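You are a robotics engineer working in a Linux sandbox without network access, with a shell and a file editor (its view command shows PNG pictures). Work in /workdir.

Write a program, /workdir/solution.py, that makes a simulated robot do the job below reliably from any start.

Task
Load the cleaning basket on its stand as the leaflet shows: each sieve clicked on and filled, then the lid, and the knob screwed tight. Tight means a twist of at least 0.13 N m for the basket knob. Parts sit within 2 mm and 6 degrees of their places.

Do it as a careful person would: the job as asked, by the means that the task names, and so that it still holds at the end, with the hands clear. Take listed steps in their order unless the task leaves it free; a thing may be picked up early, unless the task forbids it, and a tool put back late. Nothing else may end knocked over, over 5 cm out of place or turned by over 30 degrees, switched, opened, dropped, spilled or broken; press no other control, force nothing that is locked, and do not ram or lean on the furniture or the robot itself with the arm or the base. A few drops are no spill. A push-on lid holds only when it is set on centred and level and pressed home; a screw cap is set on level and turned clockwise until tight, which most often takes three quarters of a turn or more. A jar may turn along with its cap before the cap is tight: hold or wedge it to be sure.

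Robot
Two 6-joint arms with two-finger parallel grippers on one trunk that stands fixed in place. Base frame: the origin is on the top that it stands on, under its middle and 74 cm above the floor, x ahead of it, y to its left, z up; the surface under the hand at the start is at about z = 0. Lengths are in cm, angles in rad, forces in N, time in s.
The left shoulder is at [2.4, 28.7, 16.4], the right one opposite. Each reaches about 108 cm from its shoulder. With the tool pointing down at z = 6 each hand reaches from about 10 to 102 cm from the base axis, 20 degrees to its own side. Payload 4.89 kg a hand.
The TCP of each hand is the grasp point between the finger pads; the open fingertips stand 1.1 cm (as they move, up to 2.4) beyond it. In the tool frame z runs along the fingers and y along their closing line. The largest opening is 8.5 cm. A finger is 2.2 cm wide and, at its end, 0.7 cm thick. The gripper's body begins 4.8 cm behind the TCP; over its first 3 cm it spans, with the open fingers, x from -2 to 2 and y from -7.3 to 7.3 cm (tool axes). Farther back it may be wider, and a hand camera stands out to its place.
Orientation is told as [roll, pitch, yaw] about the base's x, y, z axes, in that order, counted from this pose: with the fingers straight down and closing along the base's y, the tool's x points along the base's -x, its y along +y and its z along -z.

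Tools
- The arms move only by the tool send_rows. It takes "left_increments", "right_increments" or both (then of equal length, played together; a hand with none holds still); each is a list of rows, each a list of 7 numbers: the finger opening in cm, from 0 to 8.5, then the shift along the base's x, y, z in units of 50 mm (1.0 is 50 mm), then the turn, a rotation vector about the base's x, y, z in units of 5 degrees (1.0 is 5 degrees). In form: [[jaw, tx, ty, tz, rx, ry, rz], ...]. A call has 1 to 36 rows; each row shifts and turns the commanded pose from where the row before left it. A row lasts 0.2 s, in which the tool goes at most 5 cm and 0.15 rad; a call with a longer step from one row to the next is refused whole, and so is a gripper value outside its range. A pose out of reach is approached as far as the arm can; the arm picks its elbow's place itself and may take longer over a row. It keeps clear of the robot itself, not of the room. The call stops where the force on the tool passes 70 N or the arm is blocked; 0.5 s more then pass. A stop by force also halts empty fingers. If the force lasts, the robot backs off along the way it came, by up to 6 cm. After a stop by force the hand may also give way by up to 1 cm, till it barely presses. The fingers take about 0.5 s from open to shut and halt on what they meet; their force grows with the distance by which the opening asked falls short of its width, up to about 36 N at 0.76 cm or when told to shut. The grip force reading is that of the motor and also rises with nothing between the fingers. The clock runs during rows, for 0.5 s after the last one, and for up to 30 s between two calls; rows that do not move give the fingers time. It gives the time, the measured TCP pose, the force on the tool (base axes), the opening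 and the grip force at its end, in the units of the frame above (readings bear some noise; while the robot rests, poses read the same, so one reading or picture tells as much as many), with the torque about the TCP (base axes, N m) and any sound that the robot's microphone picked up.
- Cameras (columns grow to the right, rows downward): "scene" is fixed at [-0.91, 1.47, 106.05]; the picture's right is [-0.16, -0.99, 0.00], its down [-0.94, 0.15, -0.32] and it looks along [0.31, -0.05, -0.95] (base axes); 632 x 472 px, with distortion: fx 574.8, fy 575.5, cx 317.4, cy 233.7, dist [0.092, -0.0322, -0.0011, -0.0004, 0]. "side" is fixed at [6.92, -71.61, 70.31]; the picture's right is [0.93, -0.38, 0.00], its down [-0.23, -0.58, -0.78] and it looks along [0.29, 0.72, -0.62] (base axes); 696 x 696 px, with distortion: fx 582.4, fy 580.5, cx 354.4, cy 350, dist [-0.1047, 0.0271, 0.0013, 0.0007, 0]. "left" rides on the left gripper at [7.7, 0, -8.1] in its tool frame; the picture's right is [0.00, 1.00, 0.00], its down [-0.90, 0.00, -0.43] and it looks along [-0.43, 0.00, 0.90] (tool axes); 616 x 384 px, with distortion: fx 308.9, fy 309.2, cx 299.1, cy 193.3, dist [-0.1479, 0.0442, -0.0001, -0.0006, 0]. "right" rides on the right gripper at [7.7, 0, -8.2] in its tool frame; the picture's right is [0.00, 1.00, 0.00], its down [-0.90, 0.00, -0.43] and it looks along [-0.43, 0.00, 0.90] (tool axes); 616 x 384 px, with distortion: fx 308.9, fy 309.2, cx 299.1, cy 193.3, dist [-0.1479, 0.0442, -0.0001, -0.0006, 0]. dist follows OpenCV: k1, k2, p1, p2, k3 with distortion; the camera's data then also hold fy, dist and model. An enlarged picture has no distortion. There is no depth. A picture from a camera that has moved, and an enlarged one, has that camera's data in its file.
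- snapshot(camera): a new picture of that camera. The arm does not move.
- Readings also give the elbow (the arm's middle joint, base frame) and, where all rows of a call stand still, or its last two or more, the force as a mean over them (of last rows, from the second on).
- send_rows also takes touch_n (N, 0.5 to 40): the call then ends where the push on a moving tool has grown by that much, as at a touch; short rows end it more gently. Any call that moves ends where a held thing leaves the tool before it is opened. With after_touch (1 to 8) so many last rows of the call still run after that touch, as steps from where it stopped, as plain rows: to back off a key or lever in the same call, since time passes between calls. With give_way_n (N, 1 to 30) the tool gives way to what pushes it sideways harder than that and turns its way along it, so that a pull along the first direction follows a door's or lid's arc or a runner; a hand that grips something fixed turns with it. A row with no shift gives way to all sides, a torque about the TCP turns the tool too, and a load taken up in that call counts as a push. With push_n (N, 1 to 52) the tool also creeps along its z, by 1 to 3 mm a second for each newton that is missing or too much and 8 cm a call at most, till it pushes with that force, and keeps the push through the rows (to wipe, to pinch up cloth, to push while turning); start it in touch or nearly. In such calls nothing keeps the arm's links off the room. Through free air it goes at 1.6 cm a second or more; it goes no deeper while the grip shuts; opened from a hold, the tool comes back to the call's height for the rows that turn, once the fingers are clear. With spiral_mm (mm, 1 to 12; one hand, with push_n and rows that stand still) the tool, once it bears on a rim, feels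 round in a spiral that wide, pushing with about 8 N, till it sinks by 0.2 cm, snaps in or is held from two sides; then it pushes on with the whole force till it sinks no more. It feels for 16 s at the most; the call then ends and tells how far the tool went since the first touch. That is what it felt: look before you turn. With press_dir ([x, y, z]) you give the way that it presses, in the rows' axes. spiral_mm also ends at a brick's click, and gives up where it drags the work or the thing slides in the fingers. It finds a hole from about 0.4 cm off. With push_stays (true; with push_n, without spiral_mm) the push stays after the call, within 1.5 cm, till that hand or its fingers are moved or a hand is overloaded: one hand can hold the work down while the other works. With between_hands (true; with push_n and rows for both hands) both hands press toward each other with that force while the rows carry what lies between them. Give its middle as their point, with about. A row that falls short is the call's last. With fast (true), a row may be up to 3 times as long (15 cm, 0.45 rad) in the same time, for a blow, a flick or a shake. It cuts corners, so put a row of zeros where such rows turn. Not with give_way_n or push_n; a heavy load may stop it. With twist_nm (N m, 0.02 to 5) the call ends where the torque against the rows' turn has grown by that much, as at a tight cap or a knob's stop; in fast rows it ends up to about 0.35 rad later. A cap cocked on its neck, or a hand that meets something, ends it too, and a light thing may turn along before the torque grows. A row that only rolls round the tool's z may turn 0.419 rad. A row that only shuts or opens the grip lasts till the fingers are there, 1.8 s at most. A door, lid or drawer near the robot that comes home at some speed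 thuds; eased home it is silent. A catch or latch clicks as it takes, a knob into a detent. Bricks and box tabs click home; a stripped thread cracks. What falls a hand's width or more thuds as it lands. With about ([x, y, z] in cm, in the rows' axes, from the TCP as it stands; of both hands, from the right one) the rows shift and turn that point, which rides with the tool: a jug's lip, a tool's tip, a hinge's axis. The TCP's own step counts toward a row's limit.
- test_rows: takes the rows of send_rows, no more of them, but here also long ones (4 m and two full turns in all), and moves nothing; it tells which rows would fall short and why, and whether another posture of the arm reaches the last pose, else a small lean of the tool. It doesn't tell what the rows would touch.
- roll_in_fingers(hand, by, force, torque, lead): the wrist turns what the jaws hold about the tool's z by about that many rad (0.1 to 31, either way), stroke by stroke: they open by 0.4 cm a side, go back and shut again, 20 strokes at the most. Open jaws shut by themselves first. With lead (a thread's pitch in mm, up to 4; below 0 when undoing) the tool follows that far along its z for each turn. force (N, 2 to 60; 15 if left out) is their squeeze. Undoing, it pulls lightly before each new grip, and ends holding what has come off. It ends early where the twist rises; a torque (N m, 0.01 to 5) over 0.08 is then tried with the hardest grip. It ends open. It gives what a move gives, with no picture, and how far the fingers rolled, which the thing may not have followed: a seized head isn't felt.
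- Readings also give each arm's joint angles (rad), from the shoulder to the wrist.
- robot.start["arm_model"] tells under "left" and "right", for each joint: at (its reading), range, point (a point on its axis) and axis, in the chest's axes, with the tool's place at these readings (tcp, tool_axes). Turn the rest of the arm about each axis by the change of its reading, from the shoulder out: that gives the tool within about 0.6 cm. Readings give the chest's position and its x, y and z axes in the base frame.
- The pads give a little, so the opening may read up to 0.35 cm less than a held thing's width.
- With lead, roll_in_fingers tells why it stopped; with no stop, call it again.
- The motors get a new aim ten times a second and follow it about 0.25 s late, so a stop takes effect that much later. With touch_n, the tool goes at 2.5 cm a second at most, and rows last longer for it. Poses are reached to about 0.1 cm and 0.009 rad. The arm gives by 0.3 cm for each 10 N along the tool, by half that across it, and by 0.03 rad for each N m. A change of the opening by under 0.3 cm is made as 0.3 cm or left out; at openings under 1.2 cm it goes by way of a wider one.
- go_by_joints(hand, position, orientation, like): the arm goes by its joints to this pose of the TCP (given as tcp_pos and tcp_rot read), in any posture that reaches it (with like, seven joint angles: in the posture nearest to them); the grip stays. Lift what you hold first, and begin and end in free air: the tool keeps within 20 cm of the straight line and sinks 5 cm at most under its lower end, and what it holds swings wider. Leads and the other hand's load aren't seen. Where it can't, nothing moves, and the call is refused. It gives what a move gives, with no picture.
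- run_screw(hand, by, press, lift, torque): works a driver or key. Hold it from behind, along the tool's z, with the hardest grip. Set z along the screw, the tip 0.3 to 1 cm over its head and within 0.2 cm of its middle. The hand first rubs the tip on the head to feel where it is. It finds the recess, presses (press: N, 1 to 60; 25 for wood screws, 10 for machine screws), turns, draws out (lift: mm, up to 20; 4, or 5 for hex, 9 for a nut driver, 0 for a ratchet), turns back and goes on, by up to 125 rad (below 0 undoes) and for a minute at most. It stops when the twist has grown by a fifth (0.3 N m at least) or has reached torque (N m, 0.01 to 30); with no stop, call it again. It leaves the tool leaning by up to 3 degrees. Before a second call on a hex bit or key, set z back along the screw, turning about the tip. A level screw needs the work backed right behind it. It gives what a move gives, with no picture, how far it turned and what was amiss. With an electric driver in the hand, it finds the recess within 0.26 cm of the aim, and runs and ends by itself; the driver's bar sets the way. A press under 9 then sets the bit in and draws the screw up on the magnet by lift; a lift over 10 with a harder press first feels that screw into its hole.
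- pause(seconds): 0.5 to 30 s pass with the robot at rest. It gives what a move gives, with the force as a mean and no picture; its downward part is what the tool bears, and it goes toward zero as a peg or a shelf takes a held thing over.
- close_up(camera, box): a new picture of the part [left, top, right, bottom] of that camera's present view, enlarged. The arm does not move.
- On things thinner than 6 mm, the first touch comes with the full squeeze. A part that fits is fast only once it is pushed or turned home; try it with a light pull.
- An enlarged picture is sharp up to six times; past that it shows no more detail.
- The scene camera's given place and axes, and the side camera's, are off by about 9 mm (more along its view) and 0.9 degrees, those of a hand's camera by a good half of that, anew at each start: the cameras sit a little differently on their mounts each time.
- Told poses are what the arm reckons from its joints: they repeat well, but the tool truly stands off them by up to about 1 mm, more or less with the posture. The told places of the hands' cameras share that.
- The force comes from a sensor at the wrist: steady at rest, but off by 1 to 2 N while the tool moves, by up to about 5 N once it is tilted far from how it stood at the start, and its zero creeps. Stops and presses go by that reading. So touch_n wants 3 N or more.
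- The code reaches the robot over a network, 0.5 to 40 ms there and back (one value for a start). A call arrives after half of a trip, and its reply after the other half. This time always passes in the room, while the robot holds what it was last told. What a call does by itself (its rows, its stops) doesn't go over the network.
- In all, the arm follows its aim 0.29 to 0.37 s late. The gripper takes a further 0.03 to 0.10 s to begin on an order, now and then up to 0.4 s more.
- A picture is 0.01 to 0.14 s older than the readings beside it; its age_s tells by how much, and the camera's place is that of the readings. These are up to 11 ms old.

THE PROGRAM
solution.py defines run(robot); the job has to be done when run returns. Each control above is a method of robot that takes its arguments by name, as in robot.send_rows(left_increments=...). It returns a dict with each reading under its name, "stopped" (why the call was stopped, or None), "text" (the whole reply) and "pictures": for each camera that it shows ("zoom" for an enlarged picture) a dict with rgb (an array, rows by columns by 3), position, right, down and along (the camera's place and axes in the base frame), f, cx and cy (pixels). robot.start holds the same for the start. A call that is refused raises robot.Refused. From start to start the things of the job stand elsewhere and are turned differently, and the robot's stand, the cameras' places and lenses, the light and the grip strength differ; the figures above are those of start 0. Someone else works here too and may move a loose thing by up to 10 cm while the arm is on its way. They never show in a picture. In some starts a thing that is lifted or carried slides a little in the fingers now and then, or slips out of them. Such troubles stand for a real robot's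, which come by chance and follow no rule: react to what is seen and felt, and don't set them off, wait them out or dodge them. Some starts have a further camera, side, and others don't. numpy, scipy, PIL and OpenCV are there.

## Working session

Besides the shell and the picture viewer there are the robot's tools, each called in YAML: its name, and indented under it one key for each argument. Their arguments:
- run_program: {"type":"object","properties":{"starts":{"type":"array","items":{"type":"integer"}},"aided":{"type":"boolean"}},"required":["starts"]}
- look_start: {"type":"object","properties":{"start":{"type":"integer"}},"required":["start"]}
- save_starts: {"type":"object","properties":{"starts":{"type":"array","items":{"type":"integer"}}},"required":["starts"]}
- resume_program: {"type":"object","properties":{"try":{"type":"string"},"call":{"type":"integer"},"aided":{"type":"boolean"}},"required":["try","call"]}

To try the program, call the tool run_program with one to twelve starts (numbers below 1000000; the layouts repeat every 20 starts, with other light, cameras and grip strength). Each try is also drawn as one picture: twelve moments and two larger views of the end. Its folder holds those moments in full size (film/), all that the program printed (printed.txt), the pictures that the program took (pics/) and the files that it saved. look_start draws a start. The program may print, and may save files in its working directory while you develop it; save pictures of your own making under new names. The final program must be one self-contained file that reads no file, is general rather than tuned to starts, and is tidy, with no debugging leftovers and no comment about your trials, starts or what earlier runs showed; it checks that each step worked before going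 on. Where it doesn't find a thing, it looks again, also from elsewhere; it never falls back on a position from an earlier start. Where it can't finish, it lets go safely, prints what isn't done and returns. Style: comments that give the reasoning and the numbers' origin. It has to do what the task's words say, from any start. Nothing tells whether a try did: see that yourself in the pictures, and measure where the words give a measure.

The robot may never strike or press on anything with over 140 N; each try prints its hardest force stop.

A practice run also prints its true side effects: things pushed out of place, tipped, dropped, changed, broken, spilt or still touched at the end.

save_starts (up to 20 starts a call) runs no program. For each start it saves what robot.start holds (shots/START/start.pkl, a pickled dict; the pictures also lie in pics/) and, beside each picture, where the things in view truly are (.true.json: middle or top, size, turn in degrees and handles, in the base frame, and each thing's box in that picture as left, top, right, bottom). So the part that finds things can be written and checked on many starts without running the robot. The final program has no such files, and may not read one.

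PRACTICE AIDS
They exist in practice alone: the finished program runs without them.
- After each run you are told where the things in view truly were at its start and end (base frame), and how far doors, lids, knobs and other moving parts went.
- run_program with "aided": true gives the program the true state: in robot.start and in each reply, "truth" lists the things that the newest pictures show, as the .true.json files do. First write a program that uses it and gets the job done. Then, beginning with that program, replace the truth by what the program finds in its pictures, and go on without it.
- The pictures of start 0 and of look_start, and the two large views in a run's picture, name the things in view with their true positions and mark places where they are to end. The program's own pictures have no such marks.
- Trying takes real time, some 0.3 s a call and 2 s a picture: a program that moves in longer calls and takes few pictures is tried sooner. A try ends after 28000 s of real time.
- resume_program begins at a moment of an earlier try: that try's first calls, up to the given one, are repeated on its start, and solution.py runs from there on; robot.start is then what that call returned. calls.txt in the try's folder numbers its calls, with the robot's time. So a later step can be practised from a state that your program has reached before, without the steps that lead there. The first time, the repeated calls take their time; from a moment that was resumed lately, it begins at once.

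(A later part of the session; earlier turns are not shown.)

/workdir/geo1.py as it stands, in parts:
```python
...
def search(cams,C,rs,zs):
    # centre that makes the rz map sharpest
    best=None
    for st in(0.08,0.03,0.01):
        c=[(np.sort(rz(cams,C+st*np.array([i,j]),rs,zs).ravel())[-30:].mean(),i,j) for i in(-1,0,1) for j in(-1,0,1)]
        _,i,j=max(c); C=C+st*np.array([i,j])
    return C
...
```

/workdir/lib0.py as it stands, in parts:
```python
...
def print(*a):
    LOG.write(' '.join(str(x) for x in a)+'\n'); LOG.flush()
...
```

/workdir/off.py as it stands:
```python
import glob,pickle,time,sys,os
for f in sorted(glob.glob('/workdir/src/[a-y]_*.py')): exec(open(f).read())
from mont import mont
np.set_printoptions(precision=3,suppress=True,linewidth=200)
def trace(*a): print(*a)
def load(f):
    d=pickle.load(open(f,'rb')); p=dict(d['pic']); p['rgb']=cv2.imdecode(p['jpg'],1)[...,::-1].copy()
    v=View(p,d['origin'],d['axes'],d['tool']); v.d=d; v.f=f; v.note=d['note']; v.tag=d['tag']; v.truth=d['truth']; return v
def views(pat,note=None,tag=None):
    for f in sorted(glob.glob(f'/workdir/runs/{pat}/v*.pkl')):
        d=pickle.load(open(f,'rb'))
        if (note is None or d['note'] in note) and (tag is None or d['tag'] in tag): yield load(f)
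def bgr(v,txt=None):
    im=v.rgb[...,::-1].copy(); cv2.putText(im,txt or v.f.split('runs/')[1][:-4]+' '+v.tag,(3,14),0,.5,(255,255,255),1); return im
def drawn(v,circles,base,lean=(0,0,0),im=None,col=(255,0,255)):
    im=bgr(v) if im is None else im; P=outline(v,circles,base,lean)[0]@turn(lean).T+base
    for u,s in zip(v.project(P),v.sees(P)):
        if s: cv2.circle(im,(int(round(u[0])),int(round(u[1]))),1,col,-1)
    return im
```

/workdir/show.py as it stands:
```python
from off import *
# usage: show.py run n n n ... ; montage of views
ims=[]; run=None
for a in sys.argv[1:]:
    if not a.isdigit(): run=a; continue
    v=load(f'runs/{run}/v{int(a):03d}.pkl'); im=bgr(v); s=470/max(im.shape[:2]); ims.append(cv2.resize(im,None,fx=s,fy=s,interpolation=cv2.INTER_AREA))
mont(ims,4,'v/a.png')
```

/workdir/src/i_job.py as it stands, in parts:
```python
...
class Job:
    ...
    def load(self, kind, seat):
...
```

View /workdir/v/a.png

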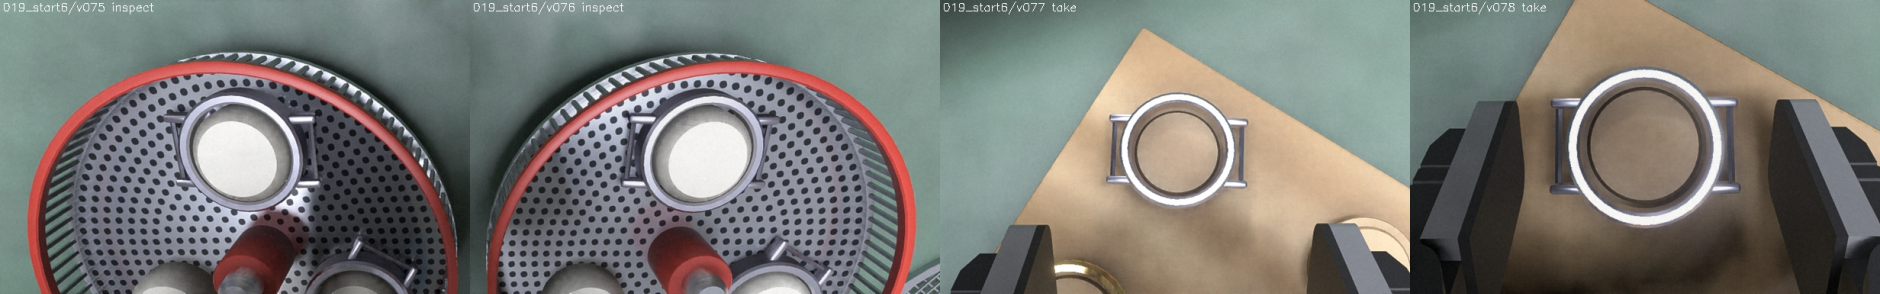

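```bash
cd /workdir && grep -n "survey [lr]" runs/019_start9/log.txt | cut -c1-700 | sed -n '2p;$p'; grep -n "recognise \[ *4[0-3]\.[0-9]* *-3[3-6]" runs/019_start9/log.txt | cut -c1-220; grep -n "view.*survey" runs/019_start9/log.txt | awk '{print $2,$4}' | awk '{if($1-p>3.5)printf "%s:%s ",$1,$2; p=$1}'; echo; echo; grep -n -B3 "SETBACK setting on the lid" runs/019_start17/log.txt | cut -c1-230 | head -9; echo; grep -n "SETBACK\|STEP putting in a copper\|plan\|seen\| last\|STEP putting in a gold" runs/019_start14/log.txt | cut -c1-190 | sed -n '20,80p'
```

```text
126:  74.8 survey right [('red sieve', [18.8, 7.8, 0.0]), ('yellow sieve', [17.7, 26.3, 0.0]), ('blue sieve', [38.9, 9.7, 0.0]), ('gauze lid', [37.6, -9.4, 0.1]), ('basket knob', [20.6, -5.3, -0.1]), ('copper cover', [38.5, -29.5, 1.4]), ('copper cover', [35.4, -24.2, 1.3]), ('gold bezel', [30.4, -27.1, 1.5]), ('gold bezel', [36.9, -37.7, 1.4]), ('gold bezel', [33.7, -32.4, 1.3]), ('steel case', [25.7, -30.1, 1.3]), ('steel case', [29.0, -35.4, 1.3]), ('steel case', [32.1, -40.6, 1.6]), ('basket knob', [41.6, -34.7, 0.2])]
1003: 984.9 survey left [('gauze lid', [37.6, -9.4, 0.1]), ('basket knob', [41.6, -34.7, 0.2]), ('basket knob', [14.6, -1.8, 0.0])]
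73:  74.8       recognise [ 41.76 -34.95   0.9 ] [('steel ', 0.4, 0.45), ('gold b', 0.48, 0.21), ('copper', 0.9, 0.02), ('basket', 0.45, 0.45)] [ 41.738 -34.816   1.435]
91:  74.8       recognise [ 40.26 -34.2    0.9 ] [('steel ', 0.34, 0.45), ('gold b', 0.39, 0.21), ('copper', 0.28, 0.03), ('basket', 0.49, 0.45)] [ 41.587 -34.718   0.191]
35.2:9 74.8:23 174.6:65 614.1:121 740.1:142 784.9:175 796.5:178 852.5:218 871.1:230 929.7:271 942.3:276 984.9:301 

634- 699.9    . r 16  [40.16, -0.59, 8.94] [0.0, 0.0, -0.602] F [-0.3, -0.9, 0.9] Tz 0.020 w 3.200 0.100 
635- 699.9    view 150 take
636- 699.9       recognise [40.216 -0.647  0.141] [('red si', 0.17, 1.02), ('yellow', 0.17, 1.09), ('blue s', 0.12, 0.49), ('gauze ', 0.41, 0.03)] [40.243 -0.737  0.039]
637: 699.9 SETBACK setting on the lid the gauze lid is not where it was
--
647- 711.6    . r 4  [30.31, 0.03, 17.85] [0.0, -0.002, 0.298] F [-0.5, -1.1, 0.3] Tz 0.010 w 3.160 0.100 
648- 711.6    view 153 take
649- 711.6       recognise [30.29  -0.039  8.909] [('red si', 0.21, 1.03), ('yellow', 0.21, 1.29), ('blue s', 0.26, 0.28), ('gauze ', 0.64, 0.68)] [30.507 -0.046  8.589]
650: 711.6 SETBACK setting on the lid the gauze lid is not where it was

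320: 347.1 plan right Grip(yaw=np.float64(-1.3322676295501878e-15), pitch=0, width=3.45) [ 27.001 -17.045   1.531] gap 1.298
324: 350.2 seen gold bezel [ 27.013 -17.05    1.569] [-0.001 -0.002  0.   ] 0.000 0.830
332: 359.9 last [0.023 0.015 0.043] [-0.002  0.003  0.   ] 0.827
349: 379.4 STEP putting in a gold bezel 0
350: 379.4 plan right Grip(yaw=np.float64(-1.3322676295501878e-15), pitch=0, width=3.45) [ 24.827 -22.858   1.549] gap 1.336
354: 383.1 seen gold bezel [ 24.839 -22.847   1.567] [ 0.002 -0.006  0.   ] 0.000 0.819
362: 391.9 last [0.014 0.01  0.027] [-0.002  0.003  0.   ] 0.842
380: 413.0 STEP putting in a gold bezel 0
381: 413.0 plan right Grip(yaw=np.float64(-1.3322676295501878e-15), pitch=0.25, width=3.45) [ 22.676 -28.687   1.505] gap 3.156
385: 418.8 SETBACK putting in a gold bezel the gold bezel is not where it was
388: 422.7 STEP putting in a gold bezel 1
453: 433.9 plan right Grip(yaw=np.float64(-1.3322676295501878e-15), pitch=0.25, width=3.45) [ 22.651 -28.732   1.603] gap 3.192
457: 472.9 seen gold bezel [ 22.681 -28.649   1.632] [-0.005  0.008  0.   ] 0.000 0.780
465: 483.6 last [ 0.02   0.009 -0.019] [-0.001  0.001  0.   ] 0.710
475: 496.6 plan right Grip(yaw=np.float64(-1.3322676295501878e-15), pitch=0, width=3.45) [ 35.4 -32.2   0. ] gap 3.605
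479: 501.1 seen gold bezel [ 35.341 -32.217  -0.04 ] [-0.001 -0.001  0.   ] 0.000 0.846
487: 510.0 last [0.01  0.015 0.044] [-0.001  0.003  0.   ] 0.812
489: 512.2 SETBACK putting in a gold bezel the fingers closed to 0.0 cm on the gold bezel
492: 515.2 STEP putting in a gold bezel 2
555: 525.6 plan right Grip(yaw=np.float64(0.8999999999999981), pitch=0, width=3.45) [ 35.425 -31.343  -0.116] gap 2.209
559: 558.8 seen gold bezel [ 35.346 -31.231   0.014] [-0.008  0.004  0.   ] 0.000 0.834
567: 567.9 last [ 0.051  0.057 -0.045] [-0.    -0.002  0.   ] 0.817
587: 593.9 plan left Grip(yaw=np.float64(-1.3322676295501878e-15), pitch=0, width=1.68) [40.215 20.801  0.099] gap 7.916
591: 597.4 seen blue sieve [40.195 20.815  0.025] [-0.001 -0.002  0.   ] 0.061 0.691
596: 605.3 last [-0.029 -0.026  0.005] [-0.002  0.001  0.   ] 0.669
627: 636.3 STEP putting in a copper cover 0
629: 640.3 plan right Grip(yaw=np.float64(-1.3322676295501878e-15), pitch=0, width=3.05) [ 32.274 -18.998   1.521] gap 1.600
633: 643.6 seen copper cover [ 32.236 -18.984   1.642] [-0.001 -0.001  0.   ] 0.000 0.905
641: 652.9 last [ 0.023  0.011 -0.009] [-0.001  0.001  0.   ] 0.865
643: 654.5 SETBACK putting in a copper cover the fingers closed to 0.0 cm on the copper cover
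646: 657.4 STEP putting in a copper cover 1
652: 661.4 plan right Grip(yaw=np.float64(-1.3322676295501878e-15), pitch=0, width=3.05) [ 30.095 -24.812   1.564] gap 1.616
656: 665.0 seen copper cover [ 30.095 -24.795   1.6  ] [ 0.001 -0.     0.   ] 0.000 0.923
664: 674.0 last [0.016 0.025 0.032] [-0.002  0.003  0.   ] 0.878
682: 693.7 STEP putting in a copper cover 0
683: 693.7 plan right Grip(yaw=np.float64(-1.3322676295501878e-15), pitch=0, width=3.05) [ 27.93  -30.63    1.571] gap 10.201
687: 697.6 seen copper cover [ 27.93  -30.596   1.604] [-0.001  0.001  0.   ] 0.000 0.889
695: 706.6 last [0.033 0.034 0.031] [-0.001  0.002  0.   ] 0.841
711: 726.1 STEP putting in a copper cover 0
777: 730.6 plan right Grip(yaw=np.float64(-1.3322676295501878e-15), pitch=0, width=3.05) [ 32.159 -17.431   0.911] gap 4.657
781: 777.0 SETBACK putting in a copper cover the copper cover is not where it was
784: 781.4 STEP putting in a copper cover 1
851: 791.0 plan right Grip(yaw=np.float64(-1.3322676295501878e-15), pitch=0, width=3.05) [ 32.142 -17.431   0.919] gap 4.655
855: 828.9 SETBACK putting in a copper cover the copper cover is not where it was
858: 833.4 STEP putting in a copper cover 2
1003: 914.8 plan right Grip(yaw=np.float64(0.8999999999999981), pitch=0, width=3.05) [ 31.898 -17.15    1.983] gap 4.482
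1007: 953.1 SETBACK putting in a copper cover the copper cover is not where it was
1010: 957.6 STEP putting in a copper cover 3
1147:1028.2 plan right Grip(yaw=np.float64(-0.9000000000000008), pitch=0, width=3.05) [ 31.946 -17.284   1.422] gap 4.290
1151:1058.9 seen copper cover [ 31.792 -16.931   2.387] [-0.005 -0.004  0.   ] 0.000 0.484
1159:1068.2 last [-0.247  0.348  0.195] [0.002 0.001 0.   ] 0.357
1160:1068.2 SETBACK putting in a copper cover the copper cover is not between the fingers
1163:1071.4 STEP putting in a copper cover 4
1292:1143.5 plan right Grip(yaw=np.float64(-1.3322676295501878e-15), pitch=0, width=3.05) [ 31.841 -17.105   2.027] gap 4.494
1296:1177.4 SETBACK putting in a copper cover the copper cover is not where it was
1299:1182.4 STEP putting in a copper cover 5
1372:1192.5 plan right Grip(yaw=np.float64(-1.3322676295501878e-15), pitch=0, width=3.05) [ 32.213 -17.395   0.933] gap 4.630
1376:1241.3 SETBACK putting in a copper cover the copper cover is not where it was
1379:1246.1 STEP putting in a copper cover 6
1454:1256.2 plan right Grip(yaw=np.float64(0.8999999999999981), pitch=0, width=3.05) [ 32.162 -17.394   0.942] gap 3.598
1458:1306.2 SETBACK putting in a copper cover the copper cover is not where it was
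```

```bash
cd /workdir && sed -n '381,385p;483,489p;637,646p' runs/019_start14/log.txt | cut -c1-200; g(){ sed -n "$2p" runs/$1/log.txt | grep -o "view [0-9]*" | cut -c6-; }; python show.py 019_start14 $(g 019_start14 381,385) $(g 019_start14 476,489) $(g 019_start14 630,643) $(g 019_start14 778,781) 019_start17 150 153; python - <<'E'
import pickle,glob
for f in sorted(glob.glob('/workdir/runs/019_start14/v*.pkl'))[-3:-2]:
    print([t for t in pickle.load(open(f,'rb'))['truth'] if 'copper' in t['name']])
E
```

```text
 413.0 plan right Grip(yaw=np.float64(-1.3322676295501878e-15), pitch=0.25, width=3.45) [ 22.676 -28.687   1.505] gap 3.156
 418.8    . r 17  [24.01, -28.62, 9.76] [-0.003, 0.255, -0.004] F [-0.1, 1.2, 1.2] Tz 0.060 w 4.360 0.000 
 418.8    view 97 take
 418.8       recognise [ 22.676 -28.687   1.505] [('steel ', 0.64, 0.58), ('gold b', 0.5, 0.1), ('copper', 0.36, 0.13), ('basket', 0.36, 0.22)] [ 22.455 -28.616   2.256]
 418.8 SETBACK putting in a gold bezel the gold bezel is not where it was
 508.3    . r 1  [35.37, -32.19, 2.31] [0.002, 0.004, -0.002] F [-0.5, 0.5, 0.5] Tz 0.030 w 4.400 0.000 
 509.1    . r 1  [35.37, -32.19, 2.31] [0.002, 0.004, -0.002] F [-0.6, 0.5, 0.6] Tz 0.030 w 4.400 0.100 
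 510.0    . r 1  [35.32, -32.28, 2.42] [0.002, 0.004, -0.002] F [-0.5, 0.6, 0.5] Tz 0.030 w 4.400 0.100 
 510.0    view 132 take
 510.0 last [0.01  0.015 0.044] [-0.001  0.003  0.   ] 0.812
 512.2    . r 2  [35.38, -32.34, 2.82] [-0.007, 0.005, 0.005] F [-0.3, 0.5, 1.8] Tz 0.010 w 0.000 22.800 ['stopped in row 2 (right hand): the held thing left the tool; the commanded pose is now the me
 512.2 SETBACK putting in a gold bezel the fingers closed to 0.0 cm on the gold bezel
 651.2    . r 1  [32.14, -19.0, 4.01] [-0.007, 0.003, -0.007] F [-0.2, 0.5, 0.4] Tz 0.010 w 3.960 0.100 
 652.0    . r 1  [32.28, -18.96, 3.92] [-0.007, 0.003, -0.007] F [-0.2, 0.3, 0.4] Tz 0.000 w 3.960 0.100 
 652.9    . r 1  [32.27, -18.98, 4.03] [-0.007, 0.003, -0.007] F [-0.3, 0.2, 0.4] Tz 0.000 w 3.960 0.000 
 652.9    view 176 take
 652.9 last [ 0.023  0.011 -0.009] [-0.001  0.001  0.   ] 0.865
 654.5    . r 2  [32.25, -19.03, 4.38] [-0.007, 0.002, -0.007] F [-2.6, -0.7, 12.8] Tz 0.000 w 0.000 26.300 
 654.5 SETBACK putting in a copper cover the fingers closed to 0.0 cm on the copper cover
 656.0    . r 2  [32.24, -19.04, 4.43] [-0.007, 0.002, -0.007] F [-0.2, 0.0, 1.6] Tz 0.020 w 0.600 0.000 
 657.4    . r 4  [32.24, -19.04, 15.6] [-0.007, 0.0, -0.007] F [0.0, 0.7, -0.1] Tz -0.010 w 0.600 0.000 
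 657.4 STEP putting in a copper cover 1
[{'name': 'copper case cover', 'centre': [32.1, -17.4, 1.6], 'size': [3.1, 3.1, 0.5], 'yaw': -115.0, 'tilt': 23, 'foot_top_z': [0.5, 2.6]}, {'name': 'copper case cover', 'centre': [33.5, 0.2, 7.4], 'size': [3.1, 3.1, 0.5], 'yaw': -100.0, 'tilt': 0, 'foot_top_z': [7.1, 7.6]}, {'name': 'copper case cover', 'centre': [28.7, 2.6, 7.4], 'size': [3.1, 3.1, 0.5], 'yaw': -136.0, 'tilt': 0, 'foot_top_z': [7.1, 7.6]}]
```

View /workdir/v/a.png

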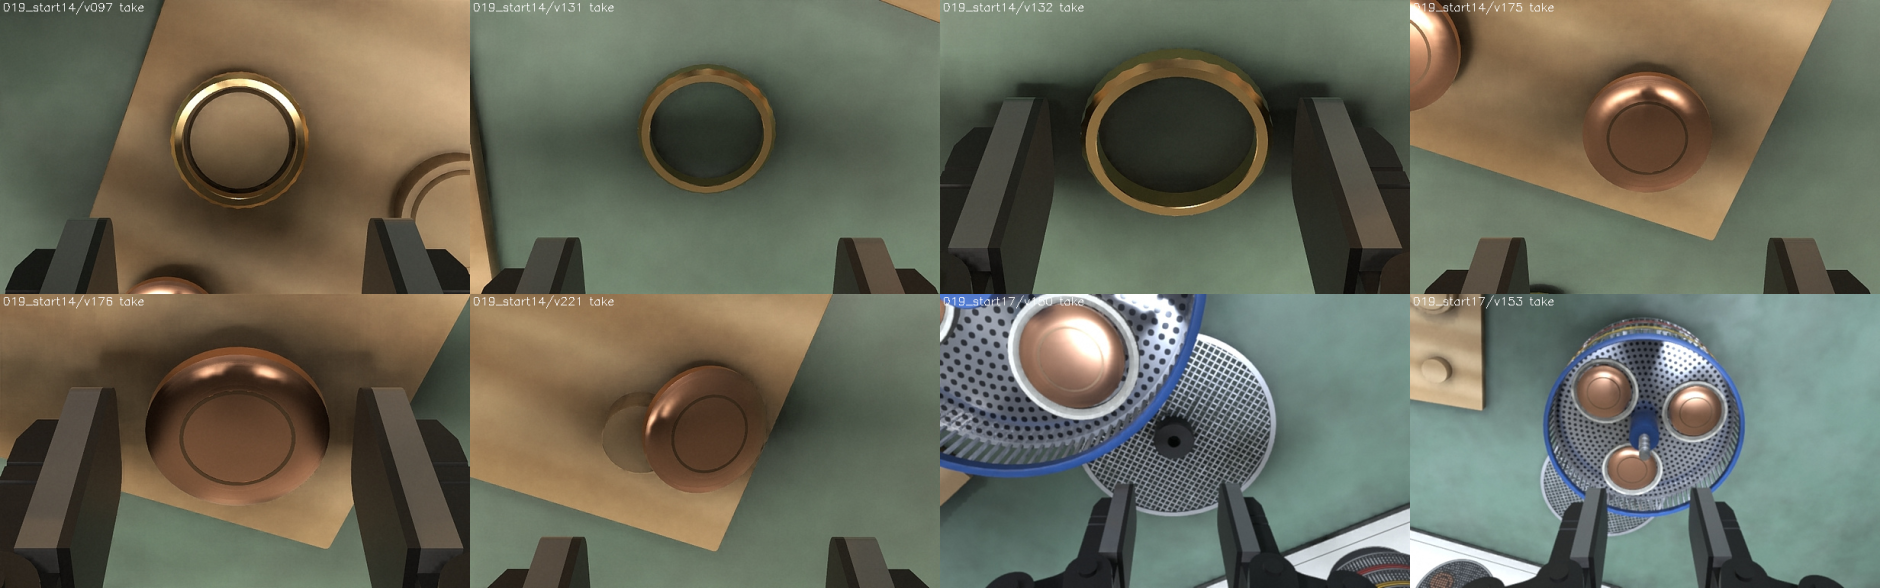

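```bash
cd /workdir && grep -h -B2 "SETBACK.*left the tool" runs/01[89]_*/log.txt | cut -c1-130; python - <<'E'
import re,glob,numpy as np,collections
np.set_printoptions(precision=2,suppress=True,linewidth=200)
I=collections.defaultdict(list)
for f in sorted(glob.glob('/workdir/runs/019_*/log.txt')):
    for l in open(f):
        m=re.search(r'in_fingers ([a-z ]+) \[(.*?)\] \[(.*?)\] (\S+) (\S+) (\S+)',l)
        if m:
            d=np.array(m[2].split(),float); le=np.array(m[3].split(),float)
            if np.linalg.norm(d)>.25 or np.linalg.norm(le)>.04 or float(m[5])<.55: print(f[14:26],l.strip())
        m=re.search(r'inspect ([a-z ]+) \[(.*?)\] \[(.*?)\] (\S+) (\S+) (\S+)',l)
        if m:
            d=np.array(m[2].split(),float); le=np.array(m[3].split(),float)
            I[m[1]].append([np.hypot(*d[:2]),d[2],np.linalg.norm(le),float(m[4]),float(m[5]),0 if m[6]=='False' else float(m[6])])
for k,E in I.items():
    E=np.array(E); good=(E[:,3]>.5)&(E[:,0]<.2)&(abs(E[:,1])<.2)&(E[:,4]<.4); G=E[good]
    print(k,len(G),'min',G.min(0),'med',np.median(G,0),'max',G.max(0)); print('    rest',len(E[~good]),E[~good][np.argsort(-E[~good][:,3])][:4].tolist().__repr__()[:0], *E[~good][np.argsort(-E[~good][:,3])][:4])
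E
```

```text
 436.6    . r 2  [37.05, -32.2, 2.35] [0.002, 0.002, 0.007] F [-0.5, -0.2, 0.4] Tz 0.010 w 3.450 35.900 
 439.3    . r 21  [32.48, -9.66, 8.58] [0.0, 0.002, 0.007] F [-0.4, -0.1, -0.4] Tz 0.000 w 0.000 26.500 ['stopped in row 11 (right
 439.3 SETBACK putting in a gold bezel the right hand did not arrive (stopped in row 11 (right hand): the held thing left the tool
--
 262.5 spot [ 17.8 -16.2   0. ]
 264.4    . r 7  [17.7, -16.24, 7.46] [-0.009, 0.246, 0.206] F [0.2, 0.8, 0.3] Tz 0.010 w 0.000 23.800 ['stopped in row 7 (right h
 264.4 SETBACK putting in a steel case the right hand did not arrive (stopped in row 7 (right hand): the held thing left the tool;
--
 161.5    . l 2  [18.85, 7.83, 4.02] [0.003, 0.002, 0.002] F [-0.6, 1.6, 0.7] Tz -0.010 w 1.690 36.800 
 163.0    . l 10  [21.08, 1.86, 8.91] [0.004, -0.002, 0.036] F [-0.3, 1.9, 0.4] Tz -0.020 w 0.000 29.700 ['stopped in row 5 (left 
 163.0 SETBACK setting on the red sieve the left hand did not arrive (stopped in row 5 (left hand): the held thing left the tool; 
019_start11/ 576.5 in_fingers blue sieve [ 0.022  0.077 -0.08 ] [0.007 0.001 0.   ] -0.016 0.549 1.660
019_start17/ 341.8 in_fingers steel case [ 0.058 -0.019  0.101] [-0.02  -0.048  0.   ] -0.017 0.634 3.940
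red sieve 20 min [ 0.01 -0.01  0.    0.79  0.01 -0.47] med [0.02 0.06 0.   0.81 0.07 0.03] max [0.04 0.14 0.01 0.83 0.2  0.53]
    rest 3  [  0.68  -0.24   0.01   0.09   0.97 -23.97] [ 0.56  0.61  0.01  0.07  0.96 12.03] [ 0.61  0.62  0.    0.07  1.02 30.53]
steel case 28 min [ 0.01 -0.05  0.    0.51  0.01 -3.  ] med [0.06 0.08 0.01 0.63 0.04 0.5 ] max [0.11 0.13 0.02 0.73 0.15 4.  ]
    rest 2  [ 0.04 -0.04  0.    0.45  0.13 -1.5 ] [ 0.45 -0.2   0.01  0.18  0.15 84.5 ]
yellow sieve 18 min [ 0.01 -0.03  0.    0.81  0.03 -0.45] med [0.02 0.06 0.   0.85 0.14 0.05] max [0.05 0.15 0.01 0.88 0.33 0.55]
    rest 1  [ 0.55  0.01  0.01  0.12  0.99 -1.95]
gold bezel 27 min [ 0.   -0.04  0.    0.62  0.01  0.  ] med [0.06 0.04 0.01 0.7  0.07 0.  ] max [0.1  0.13 0.02 0.77 0.17 0.  ]
    rest 2  [0.46 0.28 0.01 0.21 0.38 0.  ] [0.51 0.37 0.01 0.19 0.34 0.  ]
blue sieve 18 min [ 0.01 -0.01  0.    0.73  0.04 -0.42] med [0.02 0.06 0.   0.77 0.1  0.08] max [0.04 0.13 0.01 0.8  0.14 0.58]
    rest 1  [0.36 0.18 0.01 0.12 0.59 5.08]
copper cover 25 min [ 0.03 -0.06  0.    0.54  0.01  0.  ] med [0.07 0.05 0.01 0.73 0.05 0.  ] max [0.1  0.12 0.03 0.81 0.17 0.  ]
    rest 10  [0.34 0.63 0.01 0.19 0.42 0.  ] [0.32 0.62 0.01 0.19 0.39 0.  ] [0.34 0.61 0.01 0.19 0.42 0.  ] [0.32 0.64 0.01 0.18 0.38 0.  ]
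gauze lid 6 min [ 0.03 -0.    0.    0.66  0.02  0.  ] med [0.06 0.02 0.   0.78 0.04 0.  ] max [0.08 0.06 0.01 0.79 0.14 0.  ]
    rest 7  [ 0.24 -0.2   0.03  0.4   0.35  0.  ] [ 0.24 -0.26  0.01  0.4   0.27  0.  ] [ 0.24 -0.17  0.02  0.39  0.33  0.  ] [ 0.23 -0.18  0.02  0.39  0.39  0.  ]
basket knob 6 min [ 0.   -0.07  0.    0.61  0.06  0.  ] med [ 0.02 -0.04  0.01  0.73  0.08  0.  ] max [ 0.02 -0.01  0.01  0.77  0.21  0.  ]
    rest 0 
```

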